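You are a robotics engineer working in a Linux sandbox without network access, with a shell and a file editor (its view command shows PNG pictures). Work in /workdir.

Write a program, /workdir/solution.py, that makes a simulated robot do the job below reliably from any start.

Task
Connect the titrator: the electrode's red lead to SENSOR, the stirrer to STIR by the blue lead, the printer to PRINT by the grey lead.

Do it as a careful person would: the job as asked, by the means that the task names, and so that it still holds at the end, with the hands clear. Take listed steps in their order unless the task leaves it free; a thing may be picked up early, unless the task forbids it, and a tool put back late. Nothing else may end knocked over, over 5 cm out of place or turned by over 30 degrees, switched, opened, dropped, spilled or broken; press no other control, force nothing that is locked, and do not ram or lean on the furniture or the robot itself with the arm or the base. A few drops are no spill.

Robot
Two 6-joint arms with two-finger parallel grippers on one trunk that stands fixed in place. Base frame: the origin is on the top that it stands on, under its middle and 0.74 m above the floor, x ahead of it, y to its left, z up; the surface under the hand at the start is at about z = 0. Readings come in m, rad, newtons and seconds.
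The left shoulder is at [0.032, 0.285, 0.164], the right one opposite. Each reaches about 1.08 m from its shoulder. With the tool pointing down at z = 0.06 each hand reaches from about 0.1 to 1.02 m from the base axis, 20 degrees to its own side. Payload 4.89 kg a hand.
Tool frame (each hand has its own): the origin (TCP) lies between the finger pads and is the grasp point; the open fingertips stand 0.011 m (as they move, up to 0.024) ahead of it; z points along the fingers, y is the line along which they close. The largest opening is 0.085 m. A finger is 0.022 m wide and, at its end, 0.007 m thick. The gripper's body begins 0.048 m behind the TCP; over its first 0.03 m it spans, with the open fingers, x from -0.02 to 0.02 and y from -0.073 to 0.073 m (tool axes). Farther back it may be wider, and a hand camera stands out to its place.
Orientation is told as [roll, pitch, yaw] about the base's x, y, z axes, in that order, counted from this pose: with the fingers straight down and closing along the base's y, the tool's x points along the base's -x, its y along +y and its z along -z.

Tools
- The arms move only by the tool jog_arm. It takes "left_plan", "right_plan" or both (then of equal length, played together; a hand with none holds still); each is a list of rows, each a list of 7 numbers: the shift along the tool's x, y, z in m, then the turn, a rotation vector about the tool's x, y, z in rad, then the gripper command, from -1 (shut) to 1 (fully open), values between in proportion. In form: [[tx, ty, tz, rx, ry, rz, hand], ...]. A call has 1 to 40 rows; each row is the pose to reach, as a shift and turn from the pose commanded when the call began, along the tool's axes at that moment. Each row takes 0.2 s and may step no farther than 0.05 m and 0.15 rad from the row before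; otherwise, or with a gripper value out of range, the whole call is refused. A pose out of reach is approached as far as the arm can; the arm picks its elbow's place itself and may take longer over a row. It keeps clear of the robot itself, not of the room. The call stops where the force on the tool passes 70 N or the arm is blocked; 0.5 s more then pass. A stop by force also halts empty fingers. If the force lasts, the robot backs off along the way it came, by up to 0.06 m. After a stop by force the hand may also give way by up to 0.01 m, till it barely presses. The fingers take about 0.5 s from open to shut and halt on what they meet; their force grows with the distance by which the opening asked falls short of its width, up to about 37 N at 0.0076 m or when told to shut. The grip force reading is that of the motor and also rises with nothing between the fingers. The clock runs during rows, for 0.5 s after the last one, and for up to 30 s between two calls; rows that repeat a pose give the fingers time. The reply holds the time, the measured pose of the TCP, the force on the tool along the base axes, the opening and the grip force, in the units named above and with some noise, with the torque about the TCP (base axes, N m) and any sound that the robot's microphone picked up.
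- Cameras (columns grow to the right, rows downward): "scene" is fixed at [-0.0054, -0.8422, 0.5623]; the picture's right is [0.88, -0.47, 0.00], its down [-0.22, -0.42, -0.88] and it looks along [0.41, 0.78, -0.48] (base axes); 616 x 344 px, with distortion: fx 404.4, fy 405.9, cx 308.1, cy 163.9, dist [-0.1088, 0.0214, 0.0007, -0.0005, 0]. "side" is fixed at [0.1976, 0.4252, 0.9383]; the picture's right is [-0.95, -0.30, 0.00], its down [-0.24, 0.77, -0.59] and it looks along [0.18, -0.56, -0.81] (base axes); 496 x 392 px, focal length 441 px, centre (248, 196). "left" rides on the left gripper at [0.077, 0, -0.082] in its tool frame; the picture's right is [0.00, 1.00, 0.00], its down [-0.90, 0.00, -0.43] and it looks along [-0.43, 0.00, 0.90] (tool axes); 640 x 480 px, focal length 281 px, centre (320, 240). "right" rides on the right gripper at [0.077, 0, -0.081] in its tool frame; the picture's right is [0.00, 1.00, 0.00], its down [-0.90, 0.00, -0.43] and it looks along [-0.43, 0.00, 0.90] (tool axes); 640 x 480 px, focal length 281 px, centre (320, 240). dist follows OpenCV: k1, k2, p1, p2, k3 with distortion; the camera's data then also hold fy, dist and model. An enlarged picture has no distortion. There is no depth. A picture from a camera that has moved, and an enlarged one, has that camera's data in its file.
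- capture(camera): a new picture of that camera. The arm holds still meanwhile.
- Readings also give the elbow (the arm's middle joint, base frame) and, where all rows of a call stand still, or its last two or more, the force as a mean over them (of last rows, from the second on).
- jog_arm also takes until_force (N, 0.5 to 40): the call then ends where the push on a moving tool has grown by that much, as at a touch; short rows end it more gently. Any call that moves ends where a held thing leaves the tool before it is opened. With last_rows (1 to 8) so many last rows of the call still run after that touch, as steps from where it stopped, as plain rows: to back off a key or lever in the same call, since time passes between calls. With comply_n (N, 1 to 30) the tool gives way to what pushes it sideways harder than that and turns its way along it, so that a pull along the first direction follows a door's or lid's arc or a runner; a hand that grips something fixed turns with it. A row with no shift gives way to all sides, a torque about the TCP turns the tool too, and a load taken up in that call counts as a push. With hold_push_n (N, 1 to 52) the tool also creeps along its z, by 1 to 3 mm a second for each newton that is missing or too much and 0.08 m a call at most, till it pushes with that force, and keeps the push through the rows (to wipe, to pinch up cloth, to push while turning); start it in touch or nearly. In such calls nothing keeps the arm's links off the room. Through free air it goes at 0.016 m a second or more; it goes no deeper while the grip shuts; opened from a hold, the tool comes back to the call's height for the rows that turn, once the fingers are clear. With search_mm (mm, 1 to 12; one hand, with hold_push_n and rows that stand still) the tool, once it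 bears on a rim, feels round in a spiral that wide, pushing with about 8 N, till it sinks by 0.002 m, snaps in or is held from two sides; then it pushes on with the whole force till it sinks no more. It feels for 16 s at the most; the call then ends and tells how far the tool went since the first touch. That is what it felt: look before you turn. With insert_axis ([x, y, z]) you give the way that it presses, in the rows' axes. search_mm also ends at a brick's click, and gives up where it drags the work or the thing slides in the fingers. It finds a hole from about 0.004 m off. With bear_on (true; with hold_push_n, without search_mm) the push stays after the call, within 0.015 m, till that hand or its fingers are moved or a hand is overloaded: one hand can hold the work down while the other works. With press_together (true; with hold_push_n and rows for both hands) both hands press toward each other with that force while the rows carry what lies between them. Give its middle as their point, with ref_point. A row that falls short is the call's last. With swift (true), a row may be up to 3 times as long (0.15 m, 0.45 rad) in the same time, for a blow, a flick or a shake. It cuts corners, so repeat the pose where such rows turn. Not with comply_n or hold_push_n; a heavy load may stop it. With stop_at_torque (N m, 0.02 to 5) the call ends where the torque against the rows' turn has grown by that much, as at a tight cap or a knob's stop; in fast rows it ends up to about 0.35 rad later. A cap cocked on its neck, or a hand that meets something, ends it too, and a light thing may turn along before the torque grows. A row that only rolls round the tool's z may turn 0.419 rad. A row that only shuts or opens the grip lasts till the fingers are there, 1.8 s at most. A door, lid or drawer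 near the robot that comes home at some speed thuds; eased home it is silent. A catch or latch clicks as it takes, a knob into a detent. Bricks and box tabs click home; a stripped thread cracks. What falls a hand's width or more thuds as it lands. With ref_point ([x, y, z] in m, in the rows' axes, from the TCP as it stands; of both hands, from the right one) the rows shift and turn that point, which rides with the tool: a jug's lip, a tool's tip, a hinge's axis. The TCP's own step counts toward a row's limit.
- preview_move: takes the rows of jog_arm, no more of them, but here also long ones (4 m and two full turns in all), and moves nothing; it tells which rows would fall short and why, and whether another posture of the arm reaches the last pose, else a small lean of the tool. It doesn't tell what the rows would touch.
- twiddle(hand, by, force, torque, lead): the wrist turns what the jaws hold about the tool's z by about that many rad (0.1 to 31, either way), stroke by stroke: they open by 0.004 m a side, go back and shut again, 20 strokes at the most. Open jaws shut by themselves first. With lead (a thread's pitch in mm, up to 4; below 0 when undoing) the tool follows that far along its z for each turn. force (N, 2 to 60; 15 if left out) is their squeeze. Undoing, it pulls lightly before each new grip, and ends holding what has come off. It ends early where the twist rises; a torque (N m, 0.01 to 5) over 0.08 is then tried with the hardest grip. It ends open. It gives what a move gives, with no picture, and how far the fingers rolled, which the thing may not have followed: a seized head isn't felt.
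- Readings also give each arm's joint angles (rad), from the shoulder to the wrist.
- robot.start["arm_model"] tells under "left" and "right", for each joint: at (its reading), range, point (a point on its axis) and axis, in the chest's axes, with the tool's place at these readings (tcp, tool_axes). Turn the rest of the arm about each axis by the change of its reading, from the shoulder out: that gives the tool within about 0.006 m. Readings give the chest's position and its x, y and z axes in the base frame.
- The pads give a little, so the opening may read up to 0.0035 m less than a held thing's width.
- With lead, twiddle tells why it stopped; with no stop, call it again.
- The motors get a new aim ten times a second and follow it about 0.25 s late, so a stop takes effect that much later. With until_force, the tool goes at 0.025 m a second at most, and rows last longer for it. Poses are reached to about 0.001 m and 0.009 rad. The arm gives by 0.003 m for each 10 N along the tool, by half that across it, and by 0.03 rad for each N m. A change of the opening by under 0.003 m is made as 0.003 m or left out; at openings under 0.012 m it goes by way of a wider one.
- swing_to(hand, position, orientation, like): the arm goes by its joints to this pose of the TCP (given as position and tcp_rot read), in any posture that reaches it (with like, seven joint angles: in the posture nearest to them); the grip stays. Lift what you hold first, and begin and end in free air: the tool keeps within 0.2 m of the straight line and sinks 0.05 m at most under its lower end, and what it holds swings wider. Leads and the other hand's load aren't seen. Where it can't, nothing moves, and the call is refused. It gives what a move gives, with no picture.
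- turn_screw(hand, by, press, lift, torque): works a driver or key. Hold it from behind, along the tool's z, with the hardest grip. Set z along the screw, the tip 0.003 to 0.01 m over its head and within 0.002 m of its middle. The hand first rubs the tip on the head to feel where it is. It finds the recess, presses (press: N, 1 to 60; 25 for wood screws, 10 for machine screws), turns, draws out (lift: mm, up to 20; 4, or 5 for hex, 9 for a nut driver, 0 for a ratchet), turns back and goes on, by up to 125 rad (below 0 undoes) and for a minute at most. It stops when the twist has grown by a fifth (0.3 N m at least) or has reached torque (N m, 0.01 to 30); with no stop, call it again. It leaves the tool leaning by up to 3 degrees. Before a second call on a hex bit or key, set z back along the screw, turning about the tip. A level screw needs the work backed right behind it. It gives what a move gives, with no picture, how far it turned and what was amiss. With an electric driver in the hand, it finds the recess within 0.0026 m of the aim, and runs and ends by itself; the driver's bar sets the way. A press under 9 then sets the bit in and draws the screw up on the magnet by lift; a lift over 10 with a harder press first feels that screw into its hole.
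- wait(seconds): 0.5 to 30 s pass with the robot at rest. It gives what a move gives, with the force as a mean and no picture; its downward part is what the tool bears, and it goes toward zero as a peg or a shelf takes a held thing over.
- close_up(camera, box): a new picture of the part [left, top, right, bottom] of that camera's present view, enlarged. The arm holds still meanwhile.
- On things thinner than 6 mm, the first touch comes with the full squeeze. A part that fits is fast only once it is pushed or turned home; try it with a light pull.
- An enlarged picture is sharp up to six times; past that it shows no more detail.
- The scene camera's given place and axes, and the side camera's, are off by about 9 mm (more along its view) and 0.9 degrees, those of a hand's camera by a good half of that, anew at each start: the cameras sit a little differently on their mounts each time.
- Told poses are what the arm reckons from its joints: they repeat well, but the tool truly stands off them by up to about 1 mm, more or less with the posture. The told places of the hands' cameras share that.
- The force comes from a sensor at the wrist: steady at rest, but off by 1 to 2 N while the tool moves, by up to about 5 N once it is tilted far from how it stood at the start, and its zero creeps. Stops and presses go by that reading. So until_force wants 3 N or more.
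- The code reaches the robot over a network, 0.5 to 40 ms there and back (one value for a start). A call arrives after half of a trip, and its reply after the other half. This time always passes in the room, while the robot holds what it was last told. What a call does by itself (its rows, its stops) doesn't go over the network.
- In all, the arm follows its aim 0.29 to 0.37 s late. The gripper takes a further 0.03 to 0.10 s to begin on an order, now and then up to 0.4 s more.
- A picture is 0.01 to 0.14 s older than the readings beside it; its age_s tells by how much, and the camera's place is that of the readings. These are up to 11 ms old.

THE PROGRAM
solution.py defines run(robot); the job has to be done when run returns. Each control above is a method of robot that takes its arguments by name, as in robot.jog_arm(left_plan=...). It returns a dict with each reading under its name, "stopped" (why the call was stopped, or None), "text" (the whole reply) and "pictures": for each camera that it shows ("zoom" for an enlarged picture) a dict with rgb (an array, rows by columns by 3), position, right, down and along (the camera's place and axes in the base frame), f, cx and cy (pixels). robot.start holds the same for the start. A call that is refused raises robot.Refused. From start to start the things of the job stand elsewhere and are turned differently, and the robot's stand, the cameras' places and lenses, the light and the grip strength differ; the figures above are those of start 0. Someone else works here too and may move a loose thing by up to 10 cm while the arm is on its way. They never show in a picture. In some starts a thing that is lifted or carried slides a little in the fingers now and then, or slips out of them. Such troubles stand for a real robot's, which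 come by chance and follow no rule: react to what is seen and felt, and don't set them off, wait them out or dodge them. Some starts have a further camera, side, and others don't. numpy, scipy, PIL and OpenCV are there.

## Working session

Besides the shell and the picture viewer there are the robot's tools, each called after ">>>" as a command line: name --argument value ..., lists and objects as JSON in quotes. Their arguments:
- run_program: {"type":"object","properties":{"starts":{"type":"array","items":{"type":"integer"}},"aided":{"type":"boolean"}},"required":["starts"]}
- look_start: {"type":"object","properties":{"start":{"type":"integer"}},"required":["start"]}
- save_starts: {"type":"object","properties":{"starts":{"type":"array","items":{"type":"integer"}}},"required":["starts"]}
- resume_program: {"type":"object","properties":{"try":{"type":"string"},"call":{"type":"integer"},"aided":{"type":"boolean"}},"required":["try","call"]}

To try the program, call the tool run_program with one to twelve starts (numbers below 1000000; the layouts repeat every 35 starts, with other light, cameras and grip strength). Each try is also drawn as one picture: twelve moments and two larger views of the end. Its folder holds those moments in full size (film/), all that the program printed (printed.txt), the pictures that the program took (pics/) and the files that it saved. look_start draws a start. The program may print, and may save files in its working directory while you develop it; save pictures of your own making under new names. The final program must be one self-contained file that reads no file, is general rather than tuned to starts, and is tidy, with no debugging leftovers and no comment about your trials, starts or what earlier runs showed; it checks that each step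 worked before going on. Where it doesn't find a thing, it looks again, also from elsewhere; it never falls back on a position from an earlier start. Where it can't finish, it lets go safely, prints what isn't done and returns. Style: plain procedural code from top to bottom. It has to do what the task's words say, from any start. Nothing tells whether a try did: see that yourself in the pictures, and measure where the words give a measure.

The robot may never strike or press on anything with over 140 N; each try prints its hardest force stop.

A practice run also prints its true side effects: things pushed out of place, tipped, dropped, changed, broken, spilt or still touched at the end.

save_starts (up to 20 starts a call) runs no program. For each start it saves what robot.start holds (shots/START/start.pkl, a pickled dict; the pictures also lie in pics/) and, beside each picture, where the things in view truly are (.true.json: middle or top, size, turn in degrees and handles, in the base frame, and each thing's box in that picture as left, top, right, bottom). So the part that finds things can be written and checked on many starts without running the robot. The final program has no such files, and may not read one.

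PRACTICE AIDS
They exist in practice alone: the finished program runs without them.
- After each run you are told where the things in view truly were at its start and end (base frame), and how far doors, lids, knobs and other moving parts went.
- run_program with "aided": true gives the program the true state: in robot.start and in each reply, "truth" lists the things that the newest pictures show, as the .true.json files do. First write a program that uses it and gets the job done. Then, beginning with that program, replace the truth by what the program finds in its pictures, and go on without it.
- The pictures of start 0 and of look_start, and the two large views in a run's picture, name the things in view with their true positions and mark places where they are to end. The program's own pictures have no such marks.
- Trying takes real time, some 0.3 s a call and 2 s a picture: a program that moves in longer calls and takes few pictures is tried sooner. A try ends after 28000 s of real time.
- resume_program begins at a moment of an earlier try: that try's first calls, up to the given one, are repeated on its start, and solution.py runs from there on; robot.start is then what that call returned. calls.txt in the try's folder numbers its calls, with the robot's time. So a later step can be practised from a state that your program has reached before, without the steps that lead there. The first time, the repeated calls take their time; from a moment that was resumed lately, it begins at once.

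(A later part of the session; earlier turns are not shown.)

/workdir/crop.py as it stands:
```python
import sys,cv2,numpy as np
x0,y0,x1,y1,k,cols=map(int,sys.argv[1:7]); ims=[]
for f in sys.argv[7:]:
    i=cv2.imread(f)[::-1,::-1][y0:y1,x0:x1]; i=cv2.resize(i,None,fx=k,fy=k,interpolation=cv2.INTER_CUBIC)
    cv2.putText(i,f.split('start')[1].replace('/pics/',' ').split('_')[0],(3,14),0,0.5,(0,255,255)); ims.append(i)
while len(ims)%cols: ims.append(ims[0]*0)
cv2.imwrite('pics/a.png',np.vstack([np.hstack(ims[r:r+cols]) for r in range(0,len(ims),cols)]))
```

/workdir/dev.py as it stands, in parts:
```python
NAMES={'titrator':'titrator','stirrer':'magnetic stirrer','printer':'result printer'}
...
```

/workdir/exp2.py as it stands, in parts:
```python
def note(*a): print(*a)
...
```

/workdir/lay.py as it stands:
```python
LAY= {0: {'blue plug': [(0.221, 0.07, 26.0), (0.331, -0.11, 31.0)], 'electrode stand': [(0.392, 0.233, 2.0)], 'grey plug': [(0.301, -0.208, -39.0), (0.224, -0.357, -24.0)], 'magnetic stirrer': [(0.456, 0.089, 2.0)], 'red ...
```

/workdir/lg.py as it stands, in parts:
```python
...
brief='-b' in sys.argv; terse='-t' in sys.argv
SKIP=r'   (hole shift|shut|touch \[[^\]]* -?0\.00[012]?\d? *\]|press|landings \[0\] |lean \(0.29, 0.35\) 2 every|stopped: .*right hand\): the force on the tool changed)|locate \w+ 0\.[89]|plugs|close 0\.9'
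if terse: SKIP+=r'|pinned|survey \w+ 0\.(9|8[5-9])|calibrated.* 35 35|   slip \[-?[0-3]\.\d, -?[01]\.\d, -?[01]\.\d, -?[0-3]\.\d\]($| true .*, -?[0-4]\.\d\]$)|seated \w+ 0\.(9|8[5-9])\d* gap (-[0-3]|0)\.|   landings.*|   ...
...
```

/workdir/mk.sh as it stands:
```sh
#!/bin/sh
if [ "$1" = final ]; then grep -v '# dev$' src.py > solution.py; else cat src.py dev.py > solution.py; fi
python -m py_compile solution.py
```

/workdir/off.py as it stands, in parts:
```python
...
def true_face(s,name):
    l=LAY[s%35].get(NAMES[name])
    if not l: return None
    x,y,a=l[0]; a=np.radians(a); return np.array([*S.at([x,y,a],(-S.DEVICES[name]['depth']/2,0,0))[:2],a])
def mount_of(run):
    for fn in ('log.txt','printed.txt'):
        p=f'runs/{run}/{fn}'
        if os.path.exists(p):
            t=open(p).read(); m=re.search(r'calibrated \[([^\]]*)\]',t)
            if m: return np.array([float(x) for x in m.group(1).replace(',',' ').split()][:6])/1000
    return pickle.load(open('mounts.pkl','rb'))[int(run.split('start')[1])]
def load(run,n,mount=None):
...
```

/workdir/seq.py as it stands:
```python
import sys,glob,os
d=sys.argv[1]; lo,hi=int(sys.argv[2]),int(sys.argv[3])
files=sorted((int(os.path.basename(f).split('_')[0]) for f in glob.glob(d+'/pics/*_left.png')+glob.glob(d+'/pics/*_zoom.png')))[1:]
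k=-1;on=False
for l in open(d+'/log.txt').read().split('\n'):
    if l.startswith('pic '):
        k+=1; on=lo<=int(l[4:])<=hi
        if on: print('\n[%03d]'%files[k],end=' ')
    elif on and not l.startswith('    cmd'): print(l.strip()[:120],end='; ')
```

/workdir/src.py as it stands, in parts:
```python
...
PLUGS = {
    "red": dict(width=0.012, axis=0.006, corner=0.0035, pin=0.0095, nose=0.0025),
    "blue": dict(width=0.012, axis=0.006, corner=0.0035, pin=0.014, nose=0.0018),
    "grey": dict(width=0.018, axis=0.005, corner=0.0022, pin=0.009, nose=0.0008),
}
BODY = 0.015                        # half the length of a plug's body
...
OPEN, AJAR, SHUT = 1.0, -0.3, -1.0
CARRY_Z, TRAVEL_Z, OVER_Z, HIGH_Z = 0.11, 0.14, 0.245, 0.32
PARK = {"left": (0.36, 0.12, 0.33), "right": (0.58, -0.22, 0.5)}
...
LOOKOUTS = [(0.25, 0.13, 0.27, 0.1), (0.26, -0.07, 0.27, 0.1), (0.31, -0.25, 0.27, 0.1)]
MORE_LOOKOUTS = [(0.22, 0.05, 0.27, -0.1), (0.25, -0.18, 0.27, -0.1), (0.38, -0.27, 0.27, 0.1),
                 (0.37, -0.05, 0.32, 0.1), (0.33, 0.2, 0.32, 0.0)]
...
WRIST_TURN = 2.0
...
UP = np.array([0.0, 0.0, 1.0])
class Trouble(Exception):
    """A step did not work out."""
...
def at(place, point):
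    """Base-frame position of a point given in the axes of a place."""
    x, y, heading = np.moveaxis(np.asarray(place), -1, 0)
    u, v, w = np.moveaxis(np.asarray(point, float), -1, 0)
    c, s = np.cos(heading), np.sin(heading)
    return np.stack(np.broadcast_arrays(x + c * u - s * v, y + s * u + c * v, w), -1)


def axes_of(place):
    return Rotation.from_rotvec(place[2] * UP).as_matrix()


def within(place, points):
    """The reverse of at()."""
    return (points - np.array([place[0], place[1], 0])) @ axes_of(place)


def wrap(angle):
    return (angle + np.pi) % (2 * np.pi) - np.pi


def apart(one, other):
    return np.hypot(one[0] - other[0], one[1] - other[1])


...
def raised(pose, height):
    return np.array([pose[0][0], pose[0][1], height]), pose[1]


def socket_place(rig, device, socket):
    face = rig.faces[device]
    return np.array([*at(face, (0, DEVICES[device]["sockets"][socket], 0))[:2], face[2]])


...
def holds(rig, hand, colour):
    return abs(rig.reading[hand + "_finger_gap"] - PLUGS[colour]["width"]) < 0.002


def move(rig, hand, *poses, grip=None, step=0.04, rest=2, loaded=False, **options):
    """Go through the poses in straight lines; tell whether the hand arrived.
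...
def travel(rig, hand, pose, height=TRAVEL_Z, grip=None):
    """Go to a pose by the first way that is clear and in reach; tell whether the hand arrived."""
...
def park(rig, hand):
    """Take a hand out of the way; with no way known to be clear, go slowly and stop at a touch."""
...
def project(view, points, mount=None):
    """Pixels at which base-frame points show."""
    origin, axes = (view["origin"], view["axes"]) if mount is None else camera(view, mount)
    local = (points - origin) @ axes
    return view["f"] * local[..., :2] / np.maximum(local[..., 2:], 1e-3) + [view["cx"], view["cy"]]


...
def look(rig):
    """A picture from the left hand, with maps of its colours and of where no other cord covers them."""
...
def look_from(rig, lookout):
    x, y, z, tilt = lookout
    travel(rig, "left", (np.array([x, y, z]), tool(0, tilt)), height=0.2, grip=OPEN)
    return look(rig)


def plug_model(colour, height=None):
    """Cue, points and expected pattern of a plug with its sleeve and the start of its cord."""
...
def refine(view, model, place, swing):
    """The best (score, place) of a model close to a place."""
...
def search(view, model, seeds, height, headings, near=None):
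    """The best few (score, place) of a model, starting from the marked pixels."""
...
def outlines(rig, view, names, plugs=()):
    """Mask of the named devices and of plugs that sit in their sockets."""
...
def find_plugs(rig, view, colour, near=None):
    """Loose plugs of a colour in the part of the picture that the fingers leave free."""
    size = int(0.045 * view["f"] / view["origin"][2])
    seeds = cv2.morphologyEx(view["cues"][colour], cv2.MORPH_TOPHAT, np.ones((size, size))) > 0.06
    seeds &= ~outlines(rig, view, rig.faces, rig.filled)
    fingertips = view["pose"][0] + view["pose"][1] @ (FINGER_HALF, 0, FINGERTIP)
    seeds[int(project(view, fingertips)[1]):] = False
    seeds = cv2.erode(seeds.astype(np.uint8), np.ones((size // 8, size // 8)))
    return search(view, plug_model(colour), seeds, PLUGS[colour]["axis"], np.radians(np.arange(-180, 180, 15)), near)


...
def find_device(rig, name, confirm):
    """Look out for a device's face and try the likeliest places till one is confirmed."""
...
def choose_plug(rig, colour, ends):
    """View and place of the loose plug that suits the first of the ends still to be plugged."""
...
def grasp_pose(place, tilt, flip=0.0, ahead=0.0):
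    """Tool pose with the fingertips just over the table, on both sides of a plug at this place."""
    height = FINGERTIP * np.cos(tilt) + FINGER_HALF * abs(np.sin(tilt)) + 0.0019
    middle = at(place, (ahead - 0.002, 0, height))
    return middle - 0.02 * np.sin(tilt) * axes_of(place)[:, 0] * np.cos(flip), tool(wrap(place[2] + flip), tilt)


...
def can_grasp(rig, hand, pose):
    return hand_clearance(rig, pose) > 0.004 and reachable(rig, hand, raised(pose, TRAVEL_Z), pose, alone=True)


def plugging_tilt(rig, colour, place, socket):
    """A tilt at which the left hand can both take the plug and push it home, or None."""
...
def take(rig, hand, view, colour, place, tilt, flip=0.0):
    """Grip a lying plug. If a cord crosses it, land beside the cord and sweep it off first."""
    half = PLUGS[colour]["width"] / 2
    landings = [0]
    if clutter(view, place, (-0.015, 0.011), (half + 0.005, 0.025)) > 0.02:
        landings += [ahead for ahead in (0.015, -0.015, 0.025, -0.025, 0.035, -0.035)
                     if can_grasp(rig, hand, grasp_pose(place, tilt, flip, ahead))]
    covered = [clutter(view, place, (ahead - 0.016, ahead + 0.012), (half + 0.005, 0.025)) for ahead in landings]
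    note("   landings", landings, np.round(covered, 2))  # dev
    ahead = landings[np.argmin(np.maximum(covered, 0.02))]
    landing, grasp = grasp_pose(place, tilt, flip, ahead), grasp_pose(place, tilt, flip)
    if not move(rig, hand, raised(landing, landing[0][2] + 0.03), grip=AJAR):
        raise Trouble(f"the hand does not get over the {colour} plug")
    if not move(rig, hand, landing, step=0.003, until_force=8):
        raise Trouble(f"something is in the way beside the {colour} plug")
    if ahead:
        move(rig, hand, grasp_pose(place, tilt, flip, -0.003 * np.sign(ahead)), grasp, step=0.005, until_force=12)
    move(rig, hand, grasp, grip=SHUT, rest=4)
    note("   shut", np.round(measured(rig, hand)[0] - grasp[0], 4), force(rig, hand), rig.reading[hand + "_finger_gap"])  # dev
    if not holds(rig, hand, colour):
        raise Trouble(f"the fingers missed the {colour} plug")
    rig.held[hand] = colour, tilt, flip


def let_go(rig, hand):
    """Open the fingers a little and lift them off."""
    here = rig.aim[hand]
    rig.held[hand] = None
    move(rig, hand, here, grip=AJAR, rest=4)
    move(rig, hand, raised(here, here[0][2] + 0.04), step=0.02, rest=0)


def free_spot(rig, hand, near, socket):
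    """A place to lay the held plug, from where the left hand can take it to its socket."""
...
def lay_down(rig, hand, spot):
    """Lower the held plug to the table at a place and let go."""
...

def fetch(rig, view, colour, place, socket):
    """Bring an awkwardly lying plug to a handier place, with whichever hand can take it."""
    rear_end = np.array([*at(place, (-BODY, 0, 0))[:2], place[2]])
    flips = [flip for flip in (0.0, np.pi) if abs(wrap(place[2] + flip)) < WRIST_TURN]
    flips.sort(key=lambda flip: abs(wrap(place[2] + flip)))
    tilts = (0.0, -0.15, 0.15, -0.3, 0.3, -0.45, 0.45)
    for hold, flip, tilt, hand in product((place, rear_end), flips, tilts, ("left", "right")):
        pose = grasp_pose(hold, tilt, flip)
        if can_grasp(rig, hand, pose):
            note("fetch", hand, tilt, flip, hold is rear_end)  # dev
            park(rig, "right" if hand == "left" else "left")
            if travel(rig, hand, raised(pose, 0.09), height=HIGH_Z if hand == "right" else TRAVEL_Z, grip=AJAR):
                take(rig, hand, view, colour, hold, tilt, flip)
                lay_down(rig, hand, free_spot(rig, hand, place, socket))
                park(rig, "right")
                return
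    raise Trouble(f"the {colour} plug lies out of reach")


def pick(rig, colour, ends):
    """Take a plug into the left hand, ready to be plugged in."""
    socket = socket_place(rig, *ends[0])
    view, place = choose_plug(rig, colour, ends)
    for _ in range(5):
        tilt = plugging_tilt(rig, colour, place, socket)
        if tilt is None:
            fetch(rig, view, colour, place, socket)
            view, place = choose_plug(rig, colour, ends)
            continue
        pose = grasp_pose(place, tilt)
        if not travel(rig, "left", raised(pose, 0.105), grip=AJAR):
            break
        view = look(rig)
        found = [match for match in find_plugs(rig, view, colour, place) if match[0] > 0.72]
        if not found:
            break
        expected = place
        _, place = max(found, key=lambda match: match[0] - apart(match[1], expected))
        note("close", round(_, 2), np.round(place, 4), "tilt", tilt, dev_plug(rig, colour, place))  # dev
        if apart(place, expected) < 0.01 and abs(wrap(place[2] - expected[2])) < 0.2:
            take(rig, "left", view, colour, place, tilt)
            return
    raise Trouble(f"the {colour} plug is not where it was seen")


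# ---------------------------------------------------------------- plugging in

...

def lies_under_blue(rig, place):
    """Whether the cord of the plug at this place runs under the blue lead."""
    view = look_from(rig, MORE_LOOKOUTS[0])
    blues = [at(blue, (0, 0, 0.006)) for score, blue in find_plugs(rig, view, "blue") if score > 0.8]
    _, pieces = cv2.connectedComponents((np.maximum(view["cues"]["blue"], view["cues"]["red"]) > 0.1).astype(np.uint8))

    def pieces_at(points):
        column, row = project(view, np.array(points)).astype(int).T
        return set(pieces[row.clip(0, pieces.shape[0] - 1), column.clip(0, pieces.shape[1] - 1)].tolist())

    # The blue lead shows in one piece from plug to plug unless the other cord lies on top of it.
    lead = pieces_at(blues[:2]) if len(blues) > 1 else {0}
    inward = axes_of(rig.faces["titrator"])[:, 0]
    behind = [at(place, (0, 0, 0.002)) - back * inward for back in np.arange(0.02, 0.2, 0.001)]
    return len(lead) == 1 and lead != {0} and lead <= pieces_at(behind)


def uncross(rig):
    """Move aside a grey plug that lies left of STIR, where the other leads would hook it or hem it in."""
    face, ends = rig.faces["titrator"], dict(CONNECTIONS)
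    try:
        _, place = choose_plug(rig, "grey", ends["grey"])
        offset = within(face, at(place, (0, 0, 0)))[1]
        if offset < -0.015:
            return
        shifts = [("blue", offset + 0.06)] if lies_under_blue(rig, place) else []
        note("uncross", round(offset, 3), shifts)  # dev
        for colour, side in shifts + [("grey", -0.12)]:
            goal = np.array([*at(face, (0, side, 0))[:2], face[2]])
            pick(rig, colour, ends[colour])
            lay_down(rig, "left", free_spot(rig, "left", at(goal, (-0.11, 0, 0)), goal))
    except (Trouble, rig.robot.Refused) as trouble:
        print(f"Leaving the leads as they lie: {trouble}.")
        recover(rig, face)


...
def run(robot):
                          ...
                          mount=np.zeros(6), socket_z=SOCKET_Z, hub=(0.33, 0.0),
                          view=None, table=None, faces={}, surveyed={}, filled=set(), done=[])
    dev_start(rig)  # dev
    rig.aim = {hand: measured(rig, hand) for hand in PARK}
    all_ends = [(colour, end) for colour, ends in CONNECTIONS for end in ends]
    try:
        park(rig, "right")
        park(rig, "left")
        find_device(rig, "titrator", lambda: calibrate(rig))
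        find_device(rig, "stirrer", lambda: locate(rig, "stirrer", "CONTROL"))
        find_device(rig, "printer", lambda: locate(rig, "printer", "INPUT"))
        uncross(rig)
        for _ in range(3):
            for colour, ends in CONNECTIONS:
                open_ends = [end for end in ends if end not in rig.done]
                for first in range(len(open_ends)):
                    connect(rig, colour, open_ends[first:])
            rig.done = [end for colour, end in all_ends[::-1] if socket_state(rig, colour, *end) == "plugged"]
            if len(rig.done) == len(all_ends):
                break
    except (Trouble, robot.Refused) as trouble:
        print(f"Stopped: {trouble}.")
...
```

View /workdir/pics/a.png

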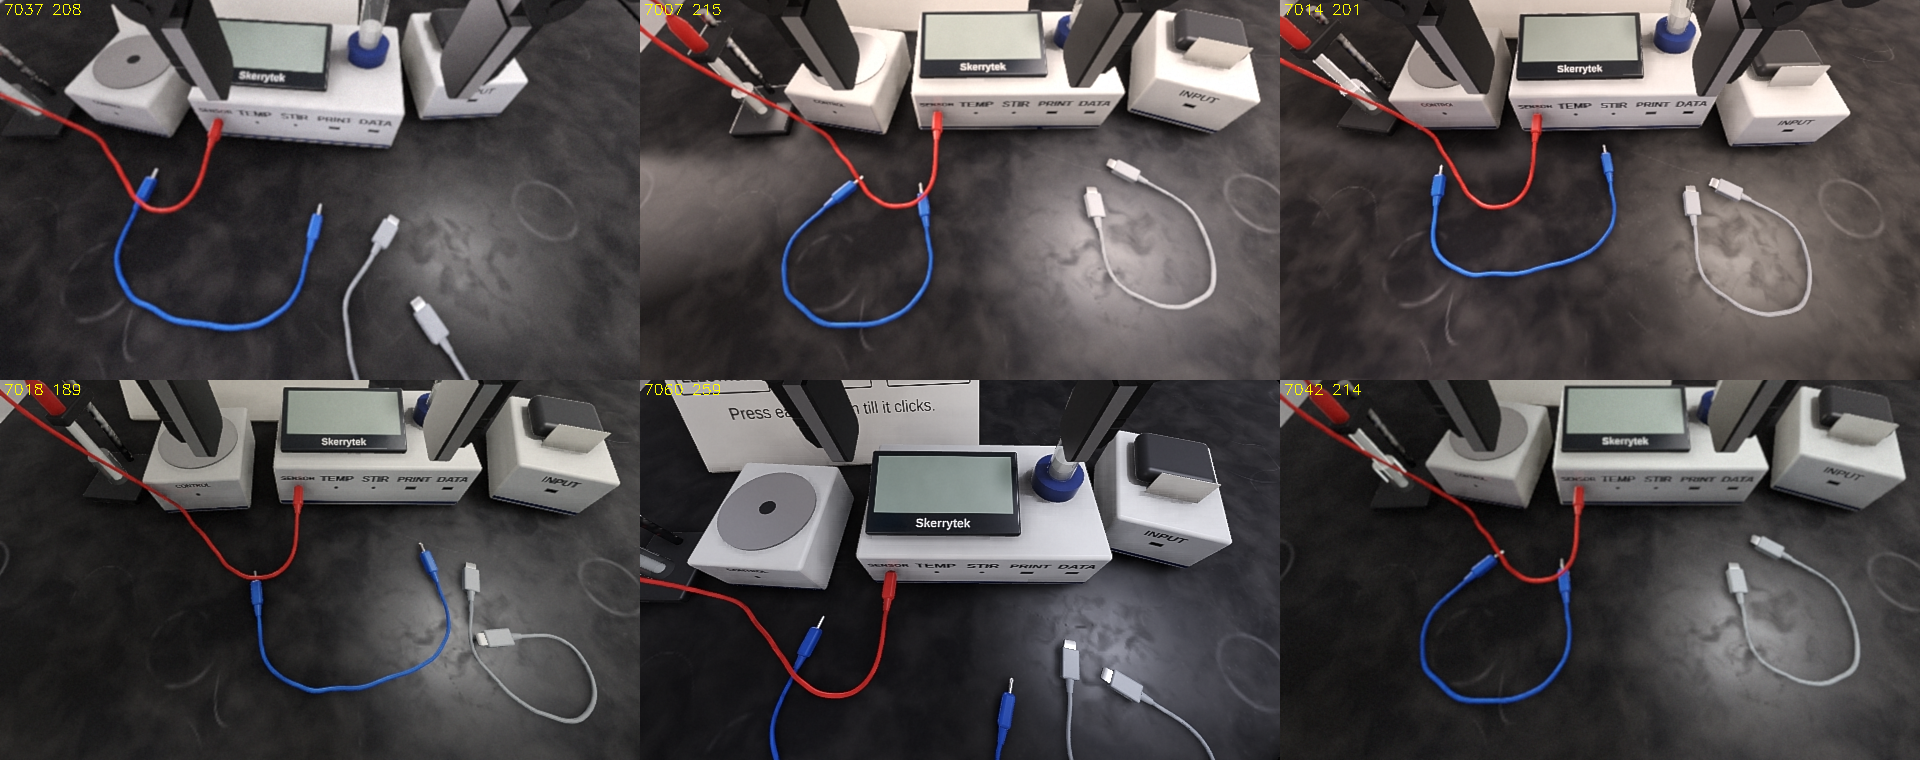

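```bash
cd /workdir && python - <<'EOF'
s=open('src.py').read()
def rep(a,b):
    global s
    assert s.count(a)==1,(s.count(a),a)
    s=s.replace(a,b)
a=s.index('def lies_under_blue('); b=s.index('def uncross(')
s=s[:a]+'''def lies_under_blue(rig, place):
    """Whether the cord of the plug at this place runs under the blue lead."""
    view = look_from(rig, MORE_LOOKOUTS[0])
    blues = [at(blue, (0, 0, 0.006)) for score, blue in find_plugs(rig, view, "blue") if score > 0.8][:2]
    if len(blues) < 2:
        return False

    def pixels(points):
        column, row = project(view, np.array(points)).astype(int).T
        return row.clip(0, view["rgb"].shape[0] - 1), column.clip(0, view["rgb"].shape[1] - 1)

    # The blue lead shows in one piece from plug to plug unless the other cord lies on top of it.
    coloured = np.maximum(view["cues"]["blue"], view["cues"]["red"])
    _, pieces = cv2.connectedComponents(np.uint8(coloured > 0.45 * coloured[pixels(blues)].mean()))
    one, other = pieces[pixels(blues)]
    inward = axes_of(rig.faces["titrator"])[:, 0]
    behind = [at(place, (0, 0, 0.002)) - back * inward for back in np.arange(0.02, 0.2, 0.001)]
    return 0 < one == other and one in pieces[pixels(behind)]


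'''+s[b:]
rep('''        offset = within(face, at(place, (0, 0, 0)))[1]
        if offset < -0.015:
            return
''','''        depth, offset, _ = within(face, at(place, (0, 0, 0)))
        if offset < -0.015 or depth < -0.17:
            return
''')
rep('''    """Move aside a grey plug that lies left of STIR, where the other leads would hook it or hem it in."""''',
    '''    """Move aside a grey plug that lies just left of STIR, where the other leads would hook it or hem it in."""''')
rep('''    """Loose plugs of a colour in the part of the picture that the fingers leave free."""''',
    '''    """Loose plugs of a colour in front of the devices, in the part of the picture that the fingers leave free."""''')
rep('''    return search(view, plug_model(colour), seeds, PLUGS[colour]["axis"], np.radians(np.arange(-180, 180, 15)), near)
''','''    found = search(view, plug_model(colour), seeds, PLUGS[colour]["axis"], np.radians(np.arange(-180, 180, 15)), near)
    return [(score, place) for score, place in found
            if place[0] < min(rig.faces.values(), key=lambda face: abs(face[1] - place[1]))[0] + 0.02]
''')
rep('''    if not holds(rig, hand, colour):
        raise Trouble(f"the fingers missed the {colour} plug")
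    rig.held[hand] = colour, tilt, flip
''','''    if not holds(rig, hand, colour):
        if rig.reading[hand + "_finger_gap"] > 2 * half:
            scatter(rig, hand, place, tilt, flip)
        raise Trouble(f"the fingers did not get the {colour} plug alone")
    rig.held[hand] = colour, tilt, flip


def scatter(rig, hand, place, tilt, flip):
    """Turn things that were gripped together and release them just over the table, so that they part."""
    turned = grasp_pose(place + [-0.03, 0, -np.copysign(0.8, wrap(place[2] + flip))], tilt, flip)
    if can_grasp(rig, hand, turned):
        move(rig, hand, raised(turned, turned[0][2] + 0.02), step=0.005, until_force=6)
''')
open('src.py','w').write(s)
EOF
awk 'length>120 && !/# dev$/ {print FILENAME": "FNR}' src.py
python - <<'EOF'
from off import *
worst=[];stand=[]
for k in range(35):
    F=[f for f in (true_face(k,n) for n in NAMES) if f is not None]
    if len(F)<3: continue
    m=lambda p:p[0]-min(F,key=lambda f:abs(f[1]-p[1]))[0]
    worst+= [(round(float(m(p)),3),k,c) for c in('red','blue','grey') for p in LAY[k].get(c+' plug',[])]
    stand+= [(round(float(m(p)),3),k) for p in LAY[k].get('electrode stand',[])]
print(sorted(worst)[-6:]); print(sorted(stand)[:8])
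EOF
cat > harness.py <<'EOF'
import sys
from off import *
run,filled=sys.argv[1],int(sys.argv[2]); s0=int(run.split('start')[1])
faces={n:true_face(s0,n).round(4).tolist() for n in NAMES}
s=open('src.py').read()+open('dev.py').read()
a=s.index('        find_device(rig, "titrator", lambda'); b=s.index('        for _ in range(3):\n            for colour, ends in CONN')
s=s[:a]+f'''        rig.mount=np.array({mount_of(run).tolist()})
        rig.faces={{k:np.array(v) for k,v in {faces}.items()}}
        rig.hub = at(rig.faces["titrator"], (-0.07, 0.02, 0))[:2]
        ends_=[e for c,e in all_ends]; rig.filled=set(ends_[:{filled}]); rig.done=ends_[:{filled}]
        rig.table=look_from(rig,LOOKOUTS[0])
'''+s[b:]
open('solution.py','w').write(s)
EOF
python harness.py 042_start7002 1; grep -B3 "== blue STIR 258" runs/042_start7002/log.txt; grep -B3 "== grey PRINT 383" runs/042_start7001/log.txt
```

```text
[(-0.049, 27, 'blue'), (-0.049, 30, 'grey'), (-0.049, 32, 'grey'), (-0.046, 16, 'grey'), (-0.046, 26, 'blue'), (-0.019, 29, 'red')]
[(-0.091, 27), (-0.07, 34), (-0.047, 32), (-0.042, 12), (-0.042, 24), (-0.021, 23), (-0.017, 28), (-0.015, 26)]
    cmd  12.0 -0.1  2.1 at   8.7 -0.0  0.8 F -10.3  1.0  0.1 SNAP
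pic 214
seated SENSOR 0.99 gap -1.6
== blue STIR 258.7
    cmd  16.0  0.2  1.7 at  12.7  0.2  0.6 F  -9.5 -1.0 -1.9 SNAP
pic 318
seated CONTROL 0.99 gap -1.5
== grey PRINT 383.1
```

```bash
cd /workdir && python - <<'EOF'
s=open('src.py').read()
old='''    return [(score, place) for score, place in found
            if place[0] < min(rig.faces.values(), key=lambda face: abs(face[1] - place[1]))[0] + 0.02]
'''
new='''    # The electrode stands beyond the stirrer, and its glass can look like a grey plug.
    leftmost = rig.faces["stirrer"][1] + 0.06 if colour == "grey" else np.inf
    return [(score, place) for score, place in found if place[1] < leftmost
            and place[0] < min(rig.faces.values(), key=lambda face: abs(face[1] - place[1]))[0] + 0.02]
'''
assert old in s; open('src.py','w').write(s.replace(old,new))
from off import *
print(sorted((round(float(LAY[k]['electrode stand'][0][1]-true_face(k,'stirrer')[1]),3),k) for k in range(35) if true_face(k,'stirrer') is not None and LAY[k].get('electrode stand'))[:4])
EOF
python harness.py 042_start7002 1
```

```text
[(0.121, 21), (0.122, 7), (0.122, 27), (0.125, 14)]
```

>>> resume_program --try "042_start7002" --call 214

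```text
start 7002: the program ran to its end; ended at 786 s after 475 calls; force stops 0; side effects: none; picture: runs/043_start7002/film.png
truly, at the start (base frame, m): blue lead middle [0.207, 0.071, 0.003]; blue plug middle [0.32, 0.158, 0.006], turned -101.0 degrees; blue plug middle [0.27, -0.057, 0.006], turned -104.0 degrees; grey lead middle [0.171, -0.013, 0.004]; grey plug middle [0.295, 0.009, 0.005], turned -130.0 degrees; grey plug middle [0.181, -0.143, 0.005], turned -129.0 degrees; red lead middle [0.331, 0.331, 0.064]; red plug middle [0.321, 0.27, 0.006], turned -90.0 degrees; result printer middle [0.504, -0.267, 0.05], turned -87.0 degrees; titrator middle [0.469, -0.039, 0.099], turned -96.0 degrees; electrode stand middle [0.442, 0.346, 0.085], turned -90.0 degrees; wiring chart middle [0.699, 0.082, 0.133], turned -88.0 degrees; bottle cap middle [0.925, 0.415, 0.227], turned -105.0 degrees; magnetic stirrer middle [0.478, 0.19, 0.038], turned -104.0 degrees; bottle cap middle [0.934, 0.32, 0.197], turned -83.0 degrees
truly, at the end (base frame, m): blue lead middle [0.31, 0.097, 0.021]; blue plug middle [0.395, 0.211, 0.044], turned -103.0 degrees; blue plug middle [0.375, -0.03, 0.045], turned -96.0 degrees; grey lead middle [0.219, -0.037, 0.008]; grey plug middle [0.323, -0.063, 0.008], turned -173.0 degrees; grey plug middle [0.179, -0.169, 0.005], turned -158.0 degrees; red lead middle [0.384, 0.235, 0.09]; red plug middle [0.382, 0.07, 0.045], turned -97.0 degrees; magnetic stirrer middle [0.48, 0.19, 0.038], turned -104.0 degrees; titrator middle [0.469, -0.039, 0.099], turned -96.0 degrees; electrode stand middle [0.442, 0.346, 0.085], turned -90.0 degrees; wiring chart middle [0.699, 0.082, 0.133], turned -88.0 degrees
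Trying again: the fingers did not get the blue plug alone.
Trying again: the fingers did not get the blue plug alone.
Trying again: the grey plug lies out of reach.
Trying again: the grey plug lies out of reach.
Trying again: the grey plug lies out of reach.
Trying again: the grey plug lies out of reach.
Trying again: the grey plug lies out of reach.
Trying again: the grey plug lies out of reach.
Trying again: the grey plug lies out of reach.
Trying again: the grey plug lies out of reach.
Stopped: the grey plug could not be put into PRINT.
Not done: grey lead to PRINT on the titrator; grey lead to INPUT on the printer.
```

```bash
cd /workdir && python lg.py -t runs/043_start7002; python harness.py 042_start7001 3
```

```text
##### runs/043_start7002 == blue STIR 266.1 
TROUBLE the fingers did not get the blue plug alone @31 == blue STIR 307.7 
TROUBLE the fingers did not get the blue plug alone @73 == blue STIR 346.8  == blue CONTROL 447.2 
    push FAIL yz 0.2 0.9: 3:2 4:3 5:6 6:3 7:3 8:4 8:6 8:6 9:10 10:12 10:12 10:14 11:18 12:17 12:18 12:21 13:23 13:26 13:29 15:26 1 @231
    push max 25 d 14 yz -0.1 1.2 @268
seated CONTROL 0.99 gap 1.3 @307 == grey PRINT 597.4 
TROUBLE the grey plug lies out of reach @324 == grey PRINT 620.9 
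TROUBLE the grey plug lies out of reach @345 == grey PRINT 644.5 
TROUBLE the grey plug lies out of reach @366 == grey PRINT 668.2 
TROUBLE the grey plug lies out of reach @387 == grey PRINT 691.6 
TROUBLE the grey plug lies out of reach @408 == grey PRINT 715.1 
TROUBLE the grey plug lies out of reach @429 == grey PRINT 738.4 
TROUBLE the grey plug lies out of reach @450 == grey PRINT 762.1 
TROUBLE the grey plug lies out of reach @471
```

>>> resume_program --try "042_start7001" --call 318

```text
start 7001: the program ran to its end; ended at 740 s after 316 calls; force stops 0; side effects: none; picture: runs/044_start7001/film.png
truly, at the start (base frame, m): blue lead middle [0.249, -0.045, 0.003]; blue plug middle [0.35, 0.054, 0.006], turned -97.0 degrees; blue plug middle [0.325, -0.164, 0.006], turned -97.0 degrees; grey lead middle [0.148, -0.211, 0.003]; grey plug middle [0.153, -0.082, 0.005], turned -50.0 degrees; grey plug middle [0.275, -0.228, 0.005], turned -50.0 degrees; red lead middle [0.344, 0.212, 0.064]; red plug middle [0.332, 0.152, 0.006], turned -91.0 degrees; magnetic stirrer middle [0.487, 0.086, 0.038], turned -70.0 degrees; result printer middle [0.526, -0.39, 0.05], turned -118.0 degrees; wiring chart middle [0.695, -0.037, 0.133], turned -89.0 degrees; electrode stand middle [0.456, 0.224, 0.085], turned -91.0 degrees; titrator middle [0.47, -0.144, 0.099], turned -88.0 degrees; bottle cap middle [0.934, 0.22, 0.197], turned -83.0 degrees; bottle cap middle [0.925, 0.315, 0.227], turned -105.0 degrees
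truly, at the end (base frame, m): blue lead middle [0.3, -0.053, 0.024]; blue plug middle [0.407, 0.058, 0.045], turned -70.0 degrees; blue plug middle [0.375, -0.147, 0.045], turned -88.0 degrees; grey lead middle [0.331, -0.251, 0.028]; grey plug middle [0.445, -0.347, 0.045], turned 62.0 degrees; grey plug middle [0.374, -0.198, 0.045], turned -88.0 degrees; red lead middle [0.359, 0.102, 0.081]; red plug middle [0.369, -0.047, 0.045], turned -89.0 degrees; magnetic stirrer middle [0.487, 0.087, 0.038], turned -70.0 degrees; electrode stand middle [0.456, 0.224, 0.085], turned -91.0 degrees; titrator middle [0.47, -0.144, 0.099], turned -88.0 degrees; wiring chart middle [0.695, -0.037, 0.133], turned -89.0 degrees
Trying again: the fingers did not get the grey plug alone.
All three leads are connected.
```

```bash
cd /workdir && python lg.py -t runs/044_start7001; ./mk.sh
```

```text
##### runs/044_start7001 == grey PRINT 390.6 
TROUBLE the fingers did not get the grey plug alone @51 == grey PRINT 453.0 
fetch left 0.0 3.141592653589793 False @105
fetch left 0.0 3.141592653589793 False @134
   slip [-1.8, 0.0, 1.6, -4.0] @179 == grey INPUT 626.7 
   detour 1 left [ 0.407 -0.327  0.14 ] 
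close 0.8 [ 0.2149 -0.2049 -1.1083] tilt 0.0 @229
   detour 1 left [ 0.418 -0.333  0.11 ] 
   back -0.04 @248
   slip [-4.9, 0.3, 0.5, -1.0] @256
seated INPUT 0.87 gap -4.1 @291
seated INPUT 0.86 gap -4.1 @294
   detour 1 left [ 0.4   -0.197  0.17 ] 
```

```bash
cd /workdir && python - <<'EOF'
s=open('src.py').read()
a=s.index('def fetch('); b=s.index('def pick(')
s=s[:a]+'''def reach_over(rig, hand, pose, grip):
    """Bring a hand over a pose on the table with the other hand parked; tell whether it got there."""
    if not can_grasp(rig, hand, pose):
        return False
    park(rig, "right" if hand == "left" else "left")
    return travel(rig, hand, raised(pose, 0.09), height=HIGH_Z if hand == "right" else TRAVEL_Z, grip=grip)


def rake(rig, colour, place):
    """Put shut fingertips on a plug that no hand can grip, or on its cord, and slide it away from the devices."""
    face = rig.faces["titrator"]
    for back, hand in product((0, 0.012, 0.025, 0.04), PARK):
        pose = grasp_pose((*at(place, (-back, 0, 0))[:2], face[2]), 0.0)
        if reach_over(rig, hand, pose, SHUT):
            note("rake", hand, back)  # dev
            move(rig, hand, pose, step=0.003, until_force=6)
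            pressed, rotation = rig.aim[hand][0] - 0.0015 * UP, rig.aim[hand][1]
            move(rig, hand, (pressed, rotation), (pressed - 0.05 * axes_of(face)[:, 0], rotation),
                 step=0.005, loaded=True, until_force=15)
            move(rig, hand, raised(rig.aim[hand], 0.09), step=0.02)
            return
    raise Trouble(f"the {colour} plug lies out of reach")


def fetch(rig, view, colour, place, socket):
    """Bring an awkwardly lying plug to a handier place, with whichever hand can take it."""
    rear_end = np.array([*at(place, (-BODY, 0, 0))[:2], place[2]])
    flips = [flip for flip in (0.0, np.pi) if abs(wrap(place[2] + flip)) < WRIST_TURN]
    flips.sort(key=lambda flip: abs(wrap(place[2] + flip)))
    for hold, flip, tilt, hand in product((place, rear_end), flips, (0.0, -0.15, 0.15, -0.3, 0.3, -0.45, 0.45), PARK):
        if reach_over(rig, hand, grasp_pose(hold, tilt, flip), AJAR):
            note("fetch", hand, tilt, flip, hold is rear_end)  # dev
            take(rig, hand, view, colour, hold, tilt, flip)
            lay_down(rig, hand, free_spot(rig, hand, place, socket))
            break
    else:
        rake(rig, colour, place)
    park(rig, "right")


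'''+s[b:]
open('src.py','w').write(s)
EOF
awk 'length>120 && !/# dev$/ {print FILENAME": "FNR}' src.py; python harness.py 042_start7002 3; grep -n "597.4" runs/043_start7002/calls.txt; python seq.py runs/043_start7002 225 310 | cut -c1-300; awk '/^pic 231/,/^pic 265/' runs/043_start7002/log.txt | cut -c1-80 | tail -16
```

```text
520:520 597.4 s jog_arm
521:521 597.4 s capture

[487] slip [-1.7, 0.1, 0.4, -0.1]; 
[490] hole shift [-0.2  0.1]; 
[526] slip [-1.7, 0.1, 0.4, -2.0]; 
[529] hole shift [ 2.2 -0.2]; 
[569] seated CONTROL 0.99 gap 1.3; == grey PRINT 597.4; 
    cmd  11.0 -0.1  0.4 at   8.3  0.1  0.6 F  -6.5  1.2  1.1 
    cmd  12.0  0.0  0.6 at   9.1  0.2  0.5 F  -9.6 -0.7  1.9 
    cmd  13.0  0.0  1.0 at   9.7  0.2  0.6 F -12.1  0.1  3.1 
    cmd  14.0  0.0  1.5 at   9.9  0.0  0.7 F -11.9  0.3  1.0 
    cmd  15.0  0.0  1.5 at  10.3  0.0  0.7 F -14.1  1.2  1.1 
    cmd  16.0  0.1  1.7 at  10.8  0.1  0.8 F -17.6  1.6  2.2 
    cmd  17.0  0.3  2.1 at  11.7  0.1  0.7 F -16.7 -1.1  1.5 
    cmd  18.0  0.2  2.4 at  12.0  0.0  0.8 F -18.1 -1.4 -0.4 
    cmd  19.0  0.0  2.4 at  12.4  0.0  1.1 F -21.4 -0.8  0.2 
    cmd  20.0  0.0  2.4 at  12.8  0.0  1.1 F -22.7 -0.6  0.6 
    cmd  21.0  0.0  2.4 at  12.9  0.1  0.8 F -25.9  0.1  3.5 
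    cmd  22.0  0.0  2.9 at  13.0 -0.0  0.9 F -29.4  1.0  2.0 
    cmd  23.0  0.1  3.3 at  14.9  0.3  0.7 F -26.4  0.4  1.3 
    cmd  24.0  0.1  3.6 at  15.0  0.2  0.9 F -28.1  1.0 -0.7 
    cmd  25.0  0.2  3.6 at  15.0  0.2  0.9 F -31.4  1.6  0.3 
pic 265
```

>>> resume_program --try "043_start7002" --call 521

```text
start 7002: the program ran to its end; ended at 893 s after 255 calls; force stops 0; side effects: none; picture: runs/045_start7002/film.png
truly, at the start (base frame, m): blue lead middle [0.207, 0.071, 0.003]; blue plug middle [0.32, 0.158, 0.006], turned -101.0 degrees; blue plug middle [0.27, -0.057, 0.006], turned -104.0 degrees; grey lead middle [0.171, -0.013, 0.004]; grey plug middle [0.295, 0.009, 0.005], turned -130.0 degrees; grey plug middle [0.181, -0.143, 0.005], turned -129.0 degrees; red lead middle [0.331, 0.331, 0.064]; red plug middle [0.321, 0.27, 0.006], turned -90.0 degrees; result printer middle [0.504, -0.267, 0.05], turned -87.0 degrees; titrator middle [0.469, -0.039, 0.099], turned -96.0 degrees; electrode stand middle [0.442, 0.346, 0.085], turned -90.0 degrees; wiring chart middle [0.699, 0.082, 0.133], turned -88.0 degrees; bottle cap middle [0.925, 0.415, 0.227], turned -105.0 degrees; magnetic stirrer middle [0.478, 0.19, 0.038], turned -104.0 degrees; bottle cap middle [0.934, 0.32, 0.197], turned -83.0 degrees
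truly, at the end (base frame, m): blue lead middle [0.311, 0.089, 0.028]; blue plug middle [0.395, 0.211, 0.045], turned -102.0 degrees; blue plug middle [0.375, -0.03, 0.045], turned -96.0 degrees; grey lead middle [0.242, -0.034, 0.021]; grey plug middle [0.368, -0.08, 0.045], turned -96.0 degrees; grey plug middle [0.19, -0.132, 0.005], turned -160.0 degrees; red lead middle [0.384, 0.235, 0.09]; red plug middle [0.382, 0.07, 0.045], turned -97.0 degrees; magnetic stirrer middle [0.48, 0.19, 0.038], turned -104.0 degrees; titrator middle [0.469, -0.039, 0.099], turned -96.0 degrees; electrode stand middle [0.442, 0.346, 0.085], turned -90.0 degrees; wiring chart middle [0.699, 0.082, 0.133], turned -88.0 degrees
Trying again: the grey plug is not where it was seen.
Trying again: the grey plug is not where it was seen.
Trying again: the grey plug is not where it was seen.
Trying again: the grey plug is not where it was seen.
Trying again: the grey plug is not where it was seen.
Trying again: the grey plug is not where it was seen.
Trying again: the grey plug is not where it was seen.
Trying again: the grey plug is not where it was seen.
Stopped: the grey plug could not be put into INPUT.
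Not done: grey lead to INPUT on the printer.
```

```bash
cd /workdir && python seq.py runs/045_start7002 0 150 | cut -c1-330; ./mk.sh
```

```text
[579] == grey PRINT 605.0; 
[583] locate titrator 0.96; hole shift [-0.   0.4]; 
[589] 
[593] 
[597] plugs [(0.93, [0.326, -0.066, -1.479]), (0.92, [0.18, -0.172, -1.205])]; rake left 0.012; stopped: stopped in row 22 (left hand): the force on the tool changed by as much as was asked; the commanded pose now li; 
[610] 
[615] 
[619] plugs [(0.94, [0.312, -0.063, -1.595]), (0.93, [0.18, -0.171, -1.236])]; 
[625] close 0.88 [ 0.3109 -0.0647 -1.5586] tilt 0.0; landings [0] [0.]; shut [-0.     -0.0004  0.0003] [-0.4  1.1  0.5] 0.0179; 
[635] hole shift [-0.2 -0.5]; lean (0.29, 0.35) 2 every row is in reach; stopped: stopped in row 27 (right hand): the force on the tool changed by as much as was asked; the commanded pose now l; touch [ 0.0003 -0.0003  0.0007] [-0.6 -2.2  1.2]; press [-0.0001 -0.0003  0.0007] [ -1.2 -13.4  35.6]; 
[644] slip [-3.3, 0.0, 1.3, -6.9]; 
[647] hole shift [-0.1  0.1]; 
[678] seated PRINT 0.95 gap -1.6; == grey INPUT 728.0; 
[682] locate printer 0.98; hole shift [-1.5 -0.7]; 
[687] plugs [(0.96, [0.191, -0.133, -1.217])]; 
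[693] TROUBLE the grey plug is not where it was seen; == grey INPUT 747.7; 
[701] locate printer 0.98; hole shift [-1.2 -0.9]; 
[706] plugs [(0.97, [0.191, -0.134, -1.217])]; 
[713] TROUBLE the grey plug is not where it was seen; == grey INPUT 768.5; 
[721] locate printer 0.98; hole shift [-1.4 -0.7]; 
[726] plugs [(0.96, [0.191, -0.133, -1.217])]; 
```

```bash
cd /workdir && A=runs/045_start7002/pics; python crop.py 0 0 640 480 1 2 $A/687_left.png $A/693_left.png; cat > t18.py <<'EOF'
from off import *
run='045_start7002'; m=mount_of('042_start7002'); v=load(run,693,m)
rig=SimpleNamespace(faces={n:true_face(2,n) for n in NAMES},filled={('titrator','SENSOR'),('titrator','STIR'),('titrator','PRINT'),('stirrer','CONTROL')},mount=m)
pl=np.array([0.191,-0.133,-1.217]); print(S.find_plugs(rig,v,'grey',pl)); print(S.refine(v,S.plug_model('grey'),pl,0.1))
o=S.outlines(rig,v,rig.faces,rig.filled); px=S.project(v,S.at(pl,(0,0,0.005))).astype(int); print(px,o[px[1],px[0]],o.mean(),[ (n,S.outlines(rig,v,[n])[px[1],px[0]]) for n in NAMES])
EOF
python t18.py
```

```text
[(np.float32(0.70714724), array([ 0.192     , -0.13526667, -1.21736715])), (np.float32(0.51778865), array([ 0.23933333, -0.1454    ,  2.00276532])), (np.float32(0.4974966), array([ 0.16873333, -0.16986667,  1.9242255 ])), (np.float32(0.49392852), array([ 0.12366667, -0.1812    ,  1.69296937]))]
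(np.float32(0.707361), array([ 0.19193333, -0.135     , -1.217     ]))
[327 227] False 0.10938802083333334 [('titrator', np.False_), ('stirrer', np.False_), ('printer', np.False_)]
```

View /workdir/pics/a.png

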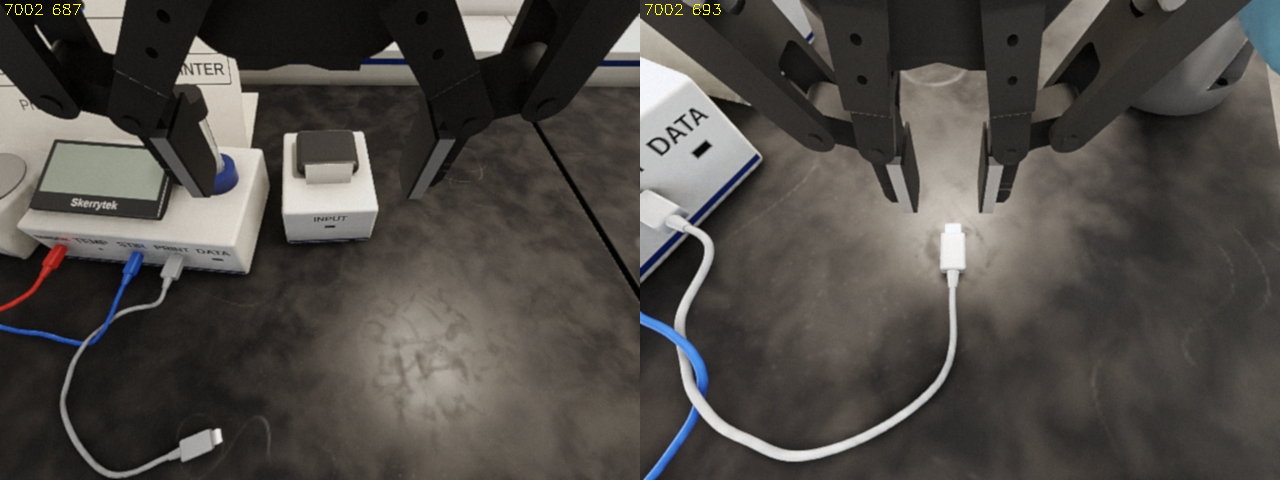

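```bash
cd /workdir && python - <<'EOF'
s=open('src.py').read()
a=s.index('def pick('); b=s.index('# ---------------------------------------------------------------- plugging in')
s=s[:a]+'''def look_closely(rig, colour, place, tilt):
    """View and exact place of a plug, seen from over it or, where glare spoils that, from beside."""
    for side, height in [(0, 0.105), (0.06, TRAVEL_Z), (-0.06, TRAVEL_Z)]:
        stand = grasp_pose((*at(place, (0, side, 0))[:2], place[2]), tilt)
        if travel(rig, "left", raised(stand, height), grip=AJAR):
            view = look(rig)
            found = [match for match in find_plugs(rig, view, colour, place) if match[0] > 0.72]
            note("close", side, [(round(float(m[0]), 2), np.round(m[1], 3).tolist()) for m in found])  # dev
            if found and (not side or travel(rig, "left", raised(grasp_pose(place, tilt), 0.105))):
                return view, max(found, key=lambda match: match[0] - apart(match[1], place))[1]
    raise Trouble(f"the {colour} plug is not where it was seen")


def pick(rig, colour, ends):
    """Take a plug into the left hand, ready to be plugged in."""
    socket = socket_place(rig, *ends[0])
    view, place = choose_plug(rig, colour, ends)
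    for _ in range(5):
        tilt = plugging_tilt(rig, colour, place, socket)
        if tilt is None:
            fetch(rig, view, colour, place, socket)
            view, place = choose_plug(rig, colour, ends)
            continue
        expected = place
        view, place = look_closely(rig, colour, expected, tilt)
        if apart(place, expected) < 0.01 and abs(wrap(place[2] - expected[2])) < 0.2:
            take(rig, "left", view, colour, place, tilt)
            return
    raise Trouble(f"the {colour} plug does not come to lie handy")


'''+s[b:]
open('src.py','w').write(s)
EOF
sed -i 's/|close 0\\.9/|close 0 \\[\\(0\\.9|close 0\\.9/' lg.py; awk 'length>120 && !/# dev$/ {print FILENAME": "FNR}' src.py; python harness.py 042_start7002 4; grep -n " 728.0" runs/045_start7002/calls.txt
```

```text
623:623 728.0 s jog_arm
624:624 728.0 s capture
```

>>> resume_program --try "045_start7002" --call 624

```text
start 7002: the program ran to its end; ended at 843 s after 105 calls; force stops 0; side effects: none; picture: runs/046_start7002/film.png
truly, at the start (base frame, m): blue lead middle [0.207, 0.071, 0.003]; blue plug middle [0.32, 0.158, 0.006], turned -101.0 degrees; blue plug middle [0.27, -0.057, 0.006], turned -104.0 degrees; grey lead middle [0.171, -0.013, 0.004]; grey plug middle [0.295, 0.009, 0.005], turned -130.0 degrees; grey plug middle [0.181, -0.143, 0.005], turned -129.0 degrees; red lead middle [0.331, 0.331, 0.064]; red plug middle [0.321, 0.27, 0.006], turned -90.0 degrees; result printer middle [0.504, -0.267, 0.05], turned -87.0 degrees; titrator middle [0.469, -0.039, 0.099], turned -96.0 degrees; electrode stand middle [0.442, 0.346, 0.085], turned -90.0 degrees; wiring chart middle [0.699, 0.082, 0.133], turned -88.0 degrees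; bottle cap middle [0.925, 0.415, 0.227], turned -105.0 degrees; magnetic stirrer middle [0.478, 0.19, 0.038], turned -104.0 degrees; bottle cap middle [0.934, 0.32, 0.197], turned -83.0 degrees
truly, at the end (base frame, m): blue lead middle [0.318, 0.078, 0.034]; blue plug middle [0.395, 0.211, 0.045], turned -102.0 degrees; blue plug middle [0.375, -0.031, 0.045], turned -94.0 degrees; grey lead middle [0.335, -0.143, 0.043]; grey plug middle [0.368, -0.079, 0.045], turned -99.0 degrees; grey plug middle [0.412, -0.271, 0.045], turned -90.0 degrees; red lead middle [0.384, 0.235, 0.09]; red plug middle [0.382, 0.07, 0.045], turned -97.0 degrees; magnetic stirrer middle [0.48, 0.19, 0.038], turned -104.0 degrees; titrator middle [0.469, -0.039, 0.099], turned -96.0 degrees; electrode stand middle [0.442, 0.346, 0.085], turned -90.0 degrees; wiring chart middle [0.699, 0.082, 0.133], turned -88.0 degrees
All three leads are connected.
```

```bash
cd /workdir && python seq.py runs/046_start7002 0 70 | cut -c1-260; ./mk.sh; cp src.py src_v13.py
```

```text
[687] == grey INPUT 736.0; 
[692] locate printer 0.98; hole shift [-1.3 -0.9]; 
[697] plugs [(0.96, [0.191, -0.134, -1.217])]; 
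[703] close 0 []; 
[708] close 0.06 [(0.93, [0.191, -0.135, -1.236])]; landings [0] [0.]; shut [-0.0001 -0.0001  0.0002] [-0.3  0.2  0.1] 0.0179; 
[721] hole shift [-0.3 -0.2]; lean (0.29, 0.35) 2 every row is in reach; stopped: stopped in row 28 (right hand): the force on the tool changed by as much as was asked; the commanded pose now l; touch [ 0.001  -0.     -0.0005] [-0.5 -2.2 -0.2]; press [ 0.0006 
[730] slip [-1.7, 0.1, 0.8, -0.4]; 
[733] hole shift [-0.3 -0. ]; 
```

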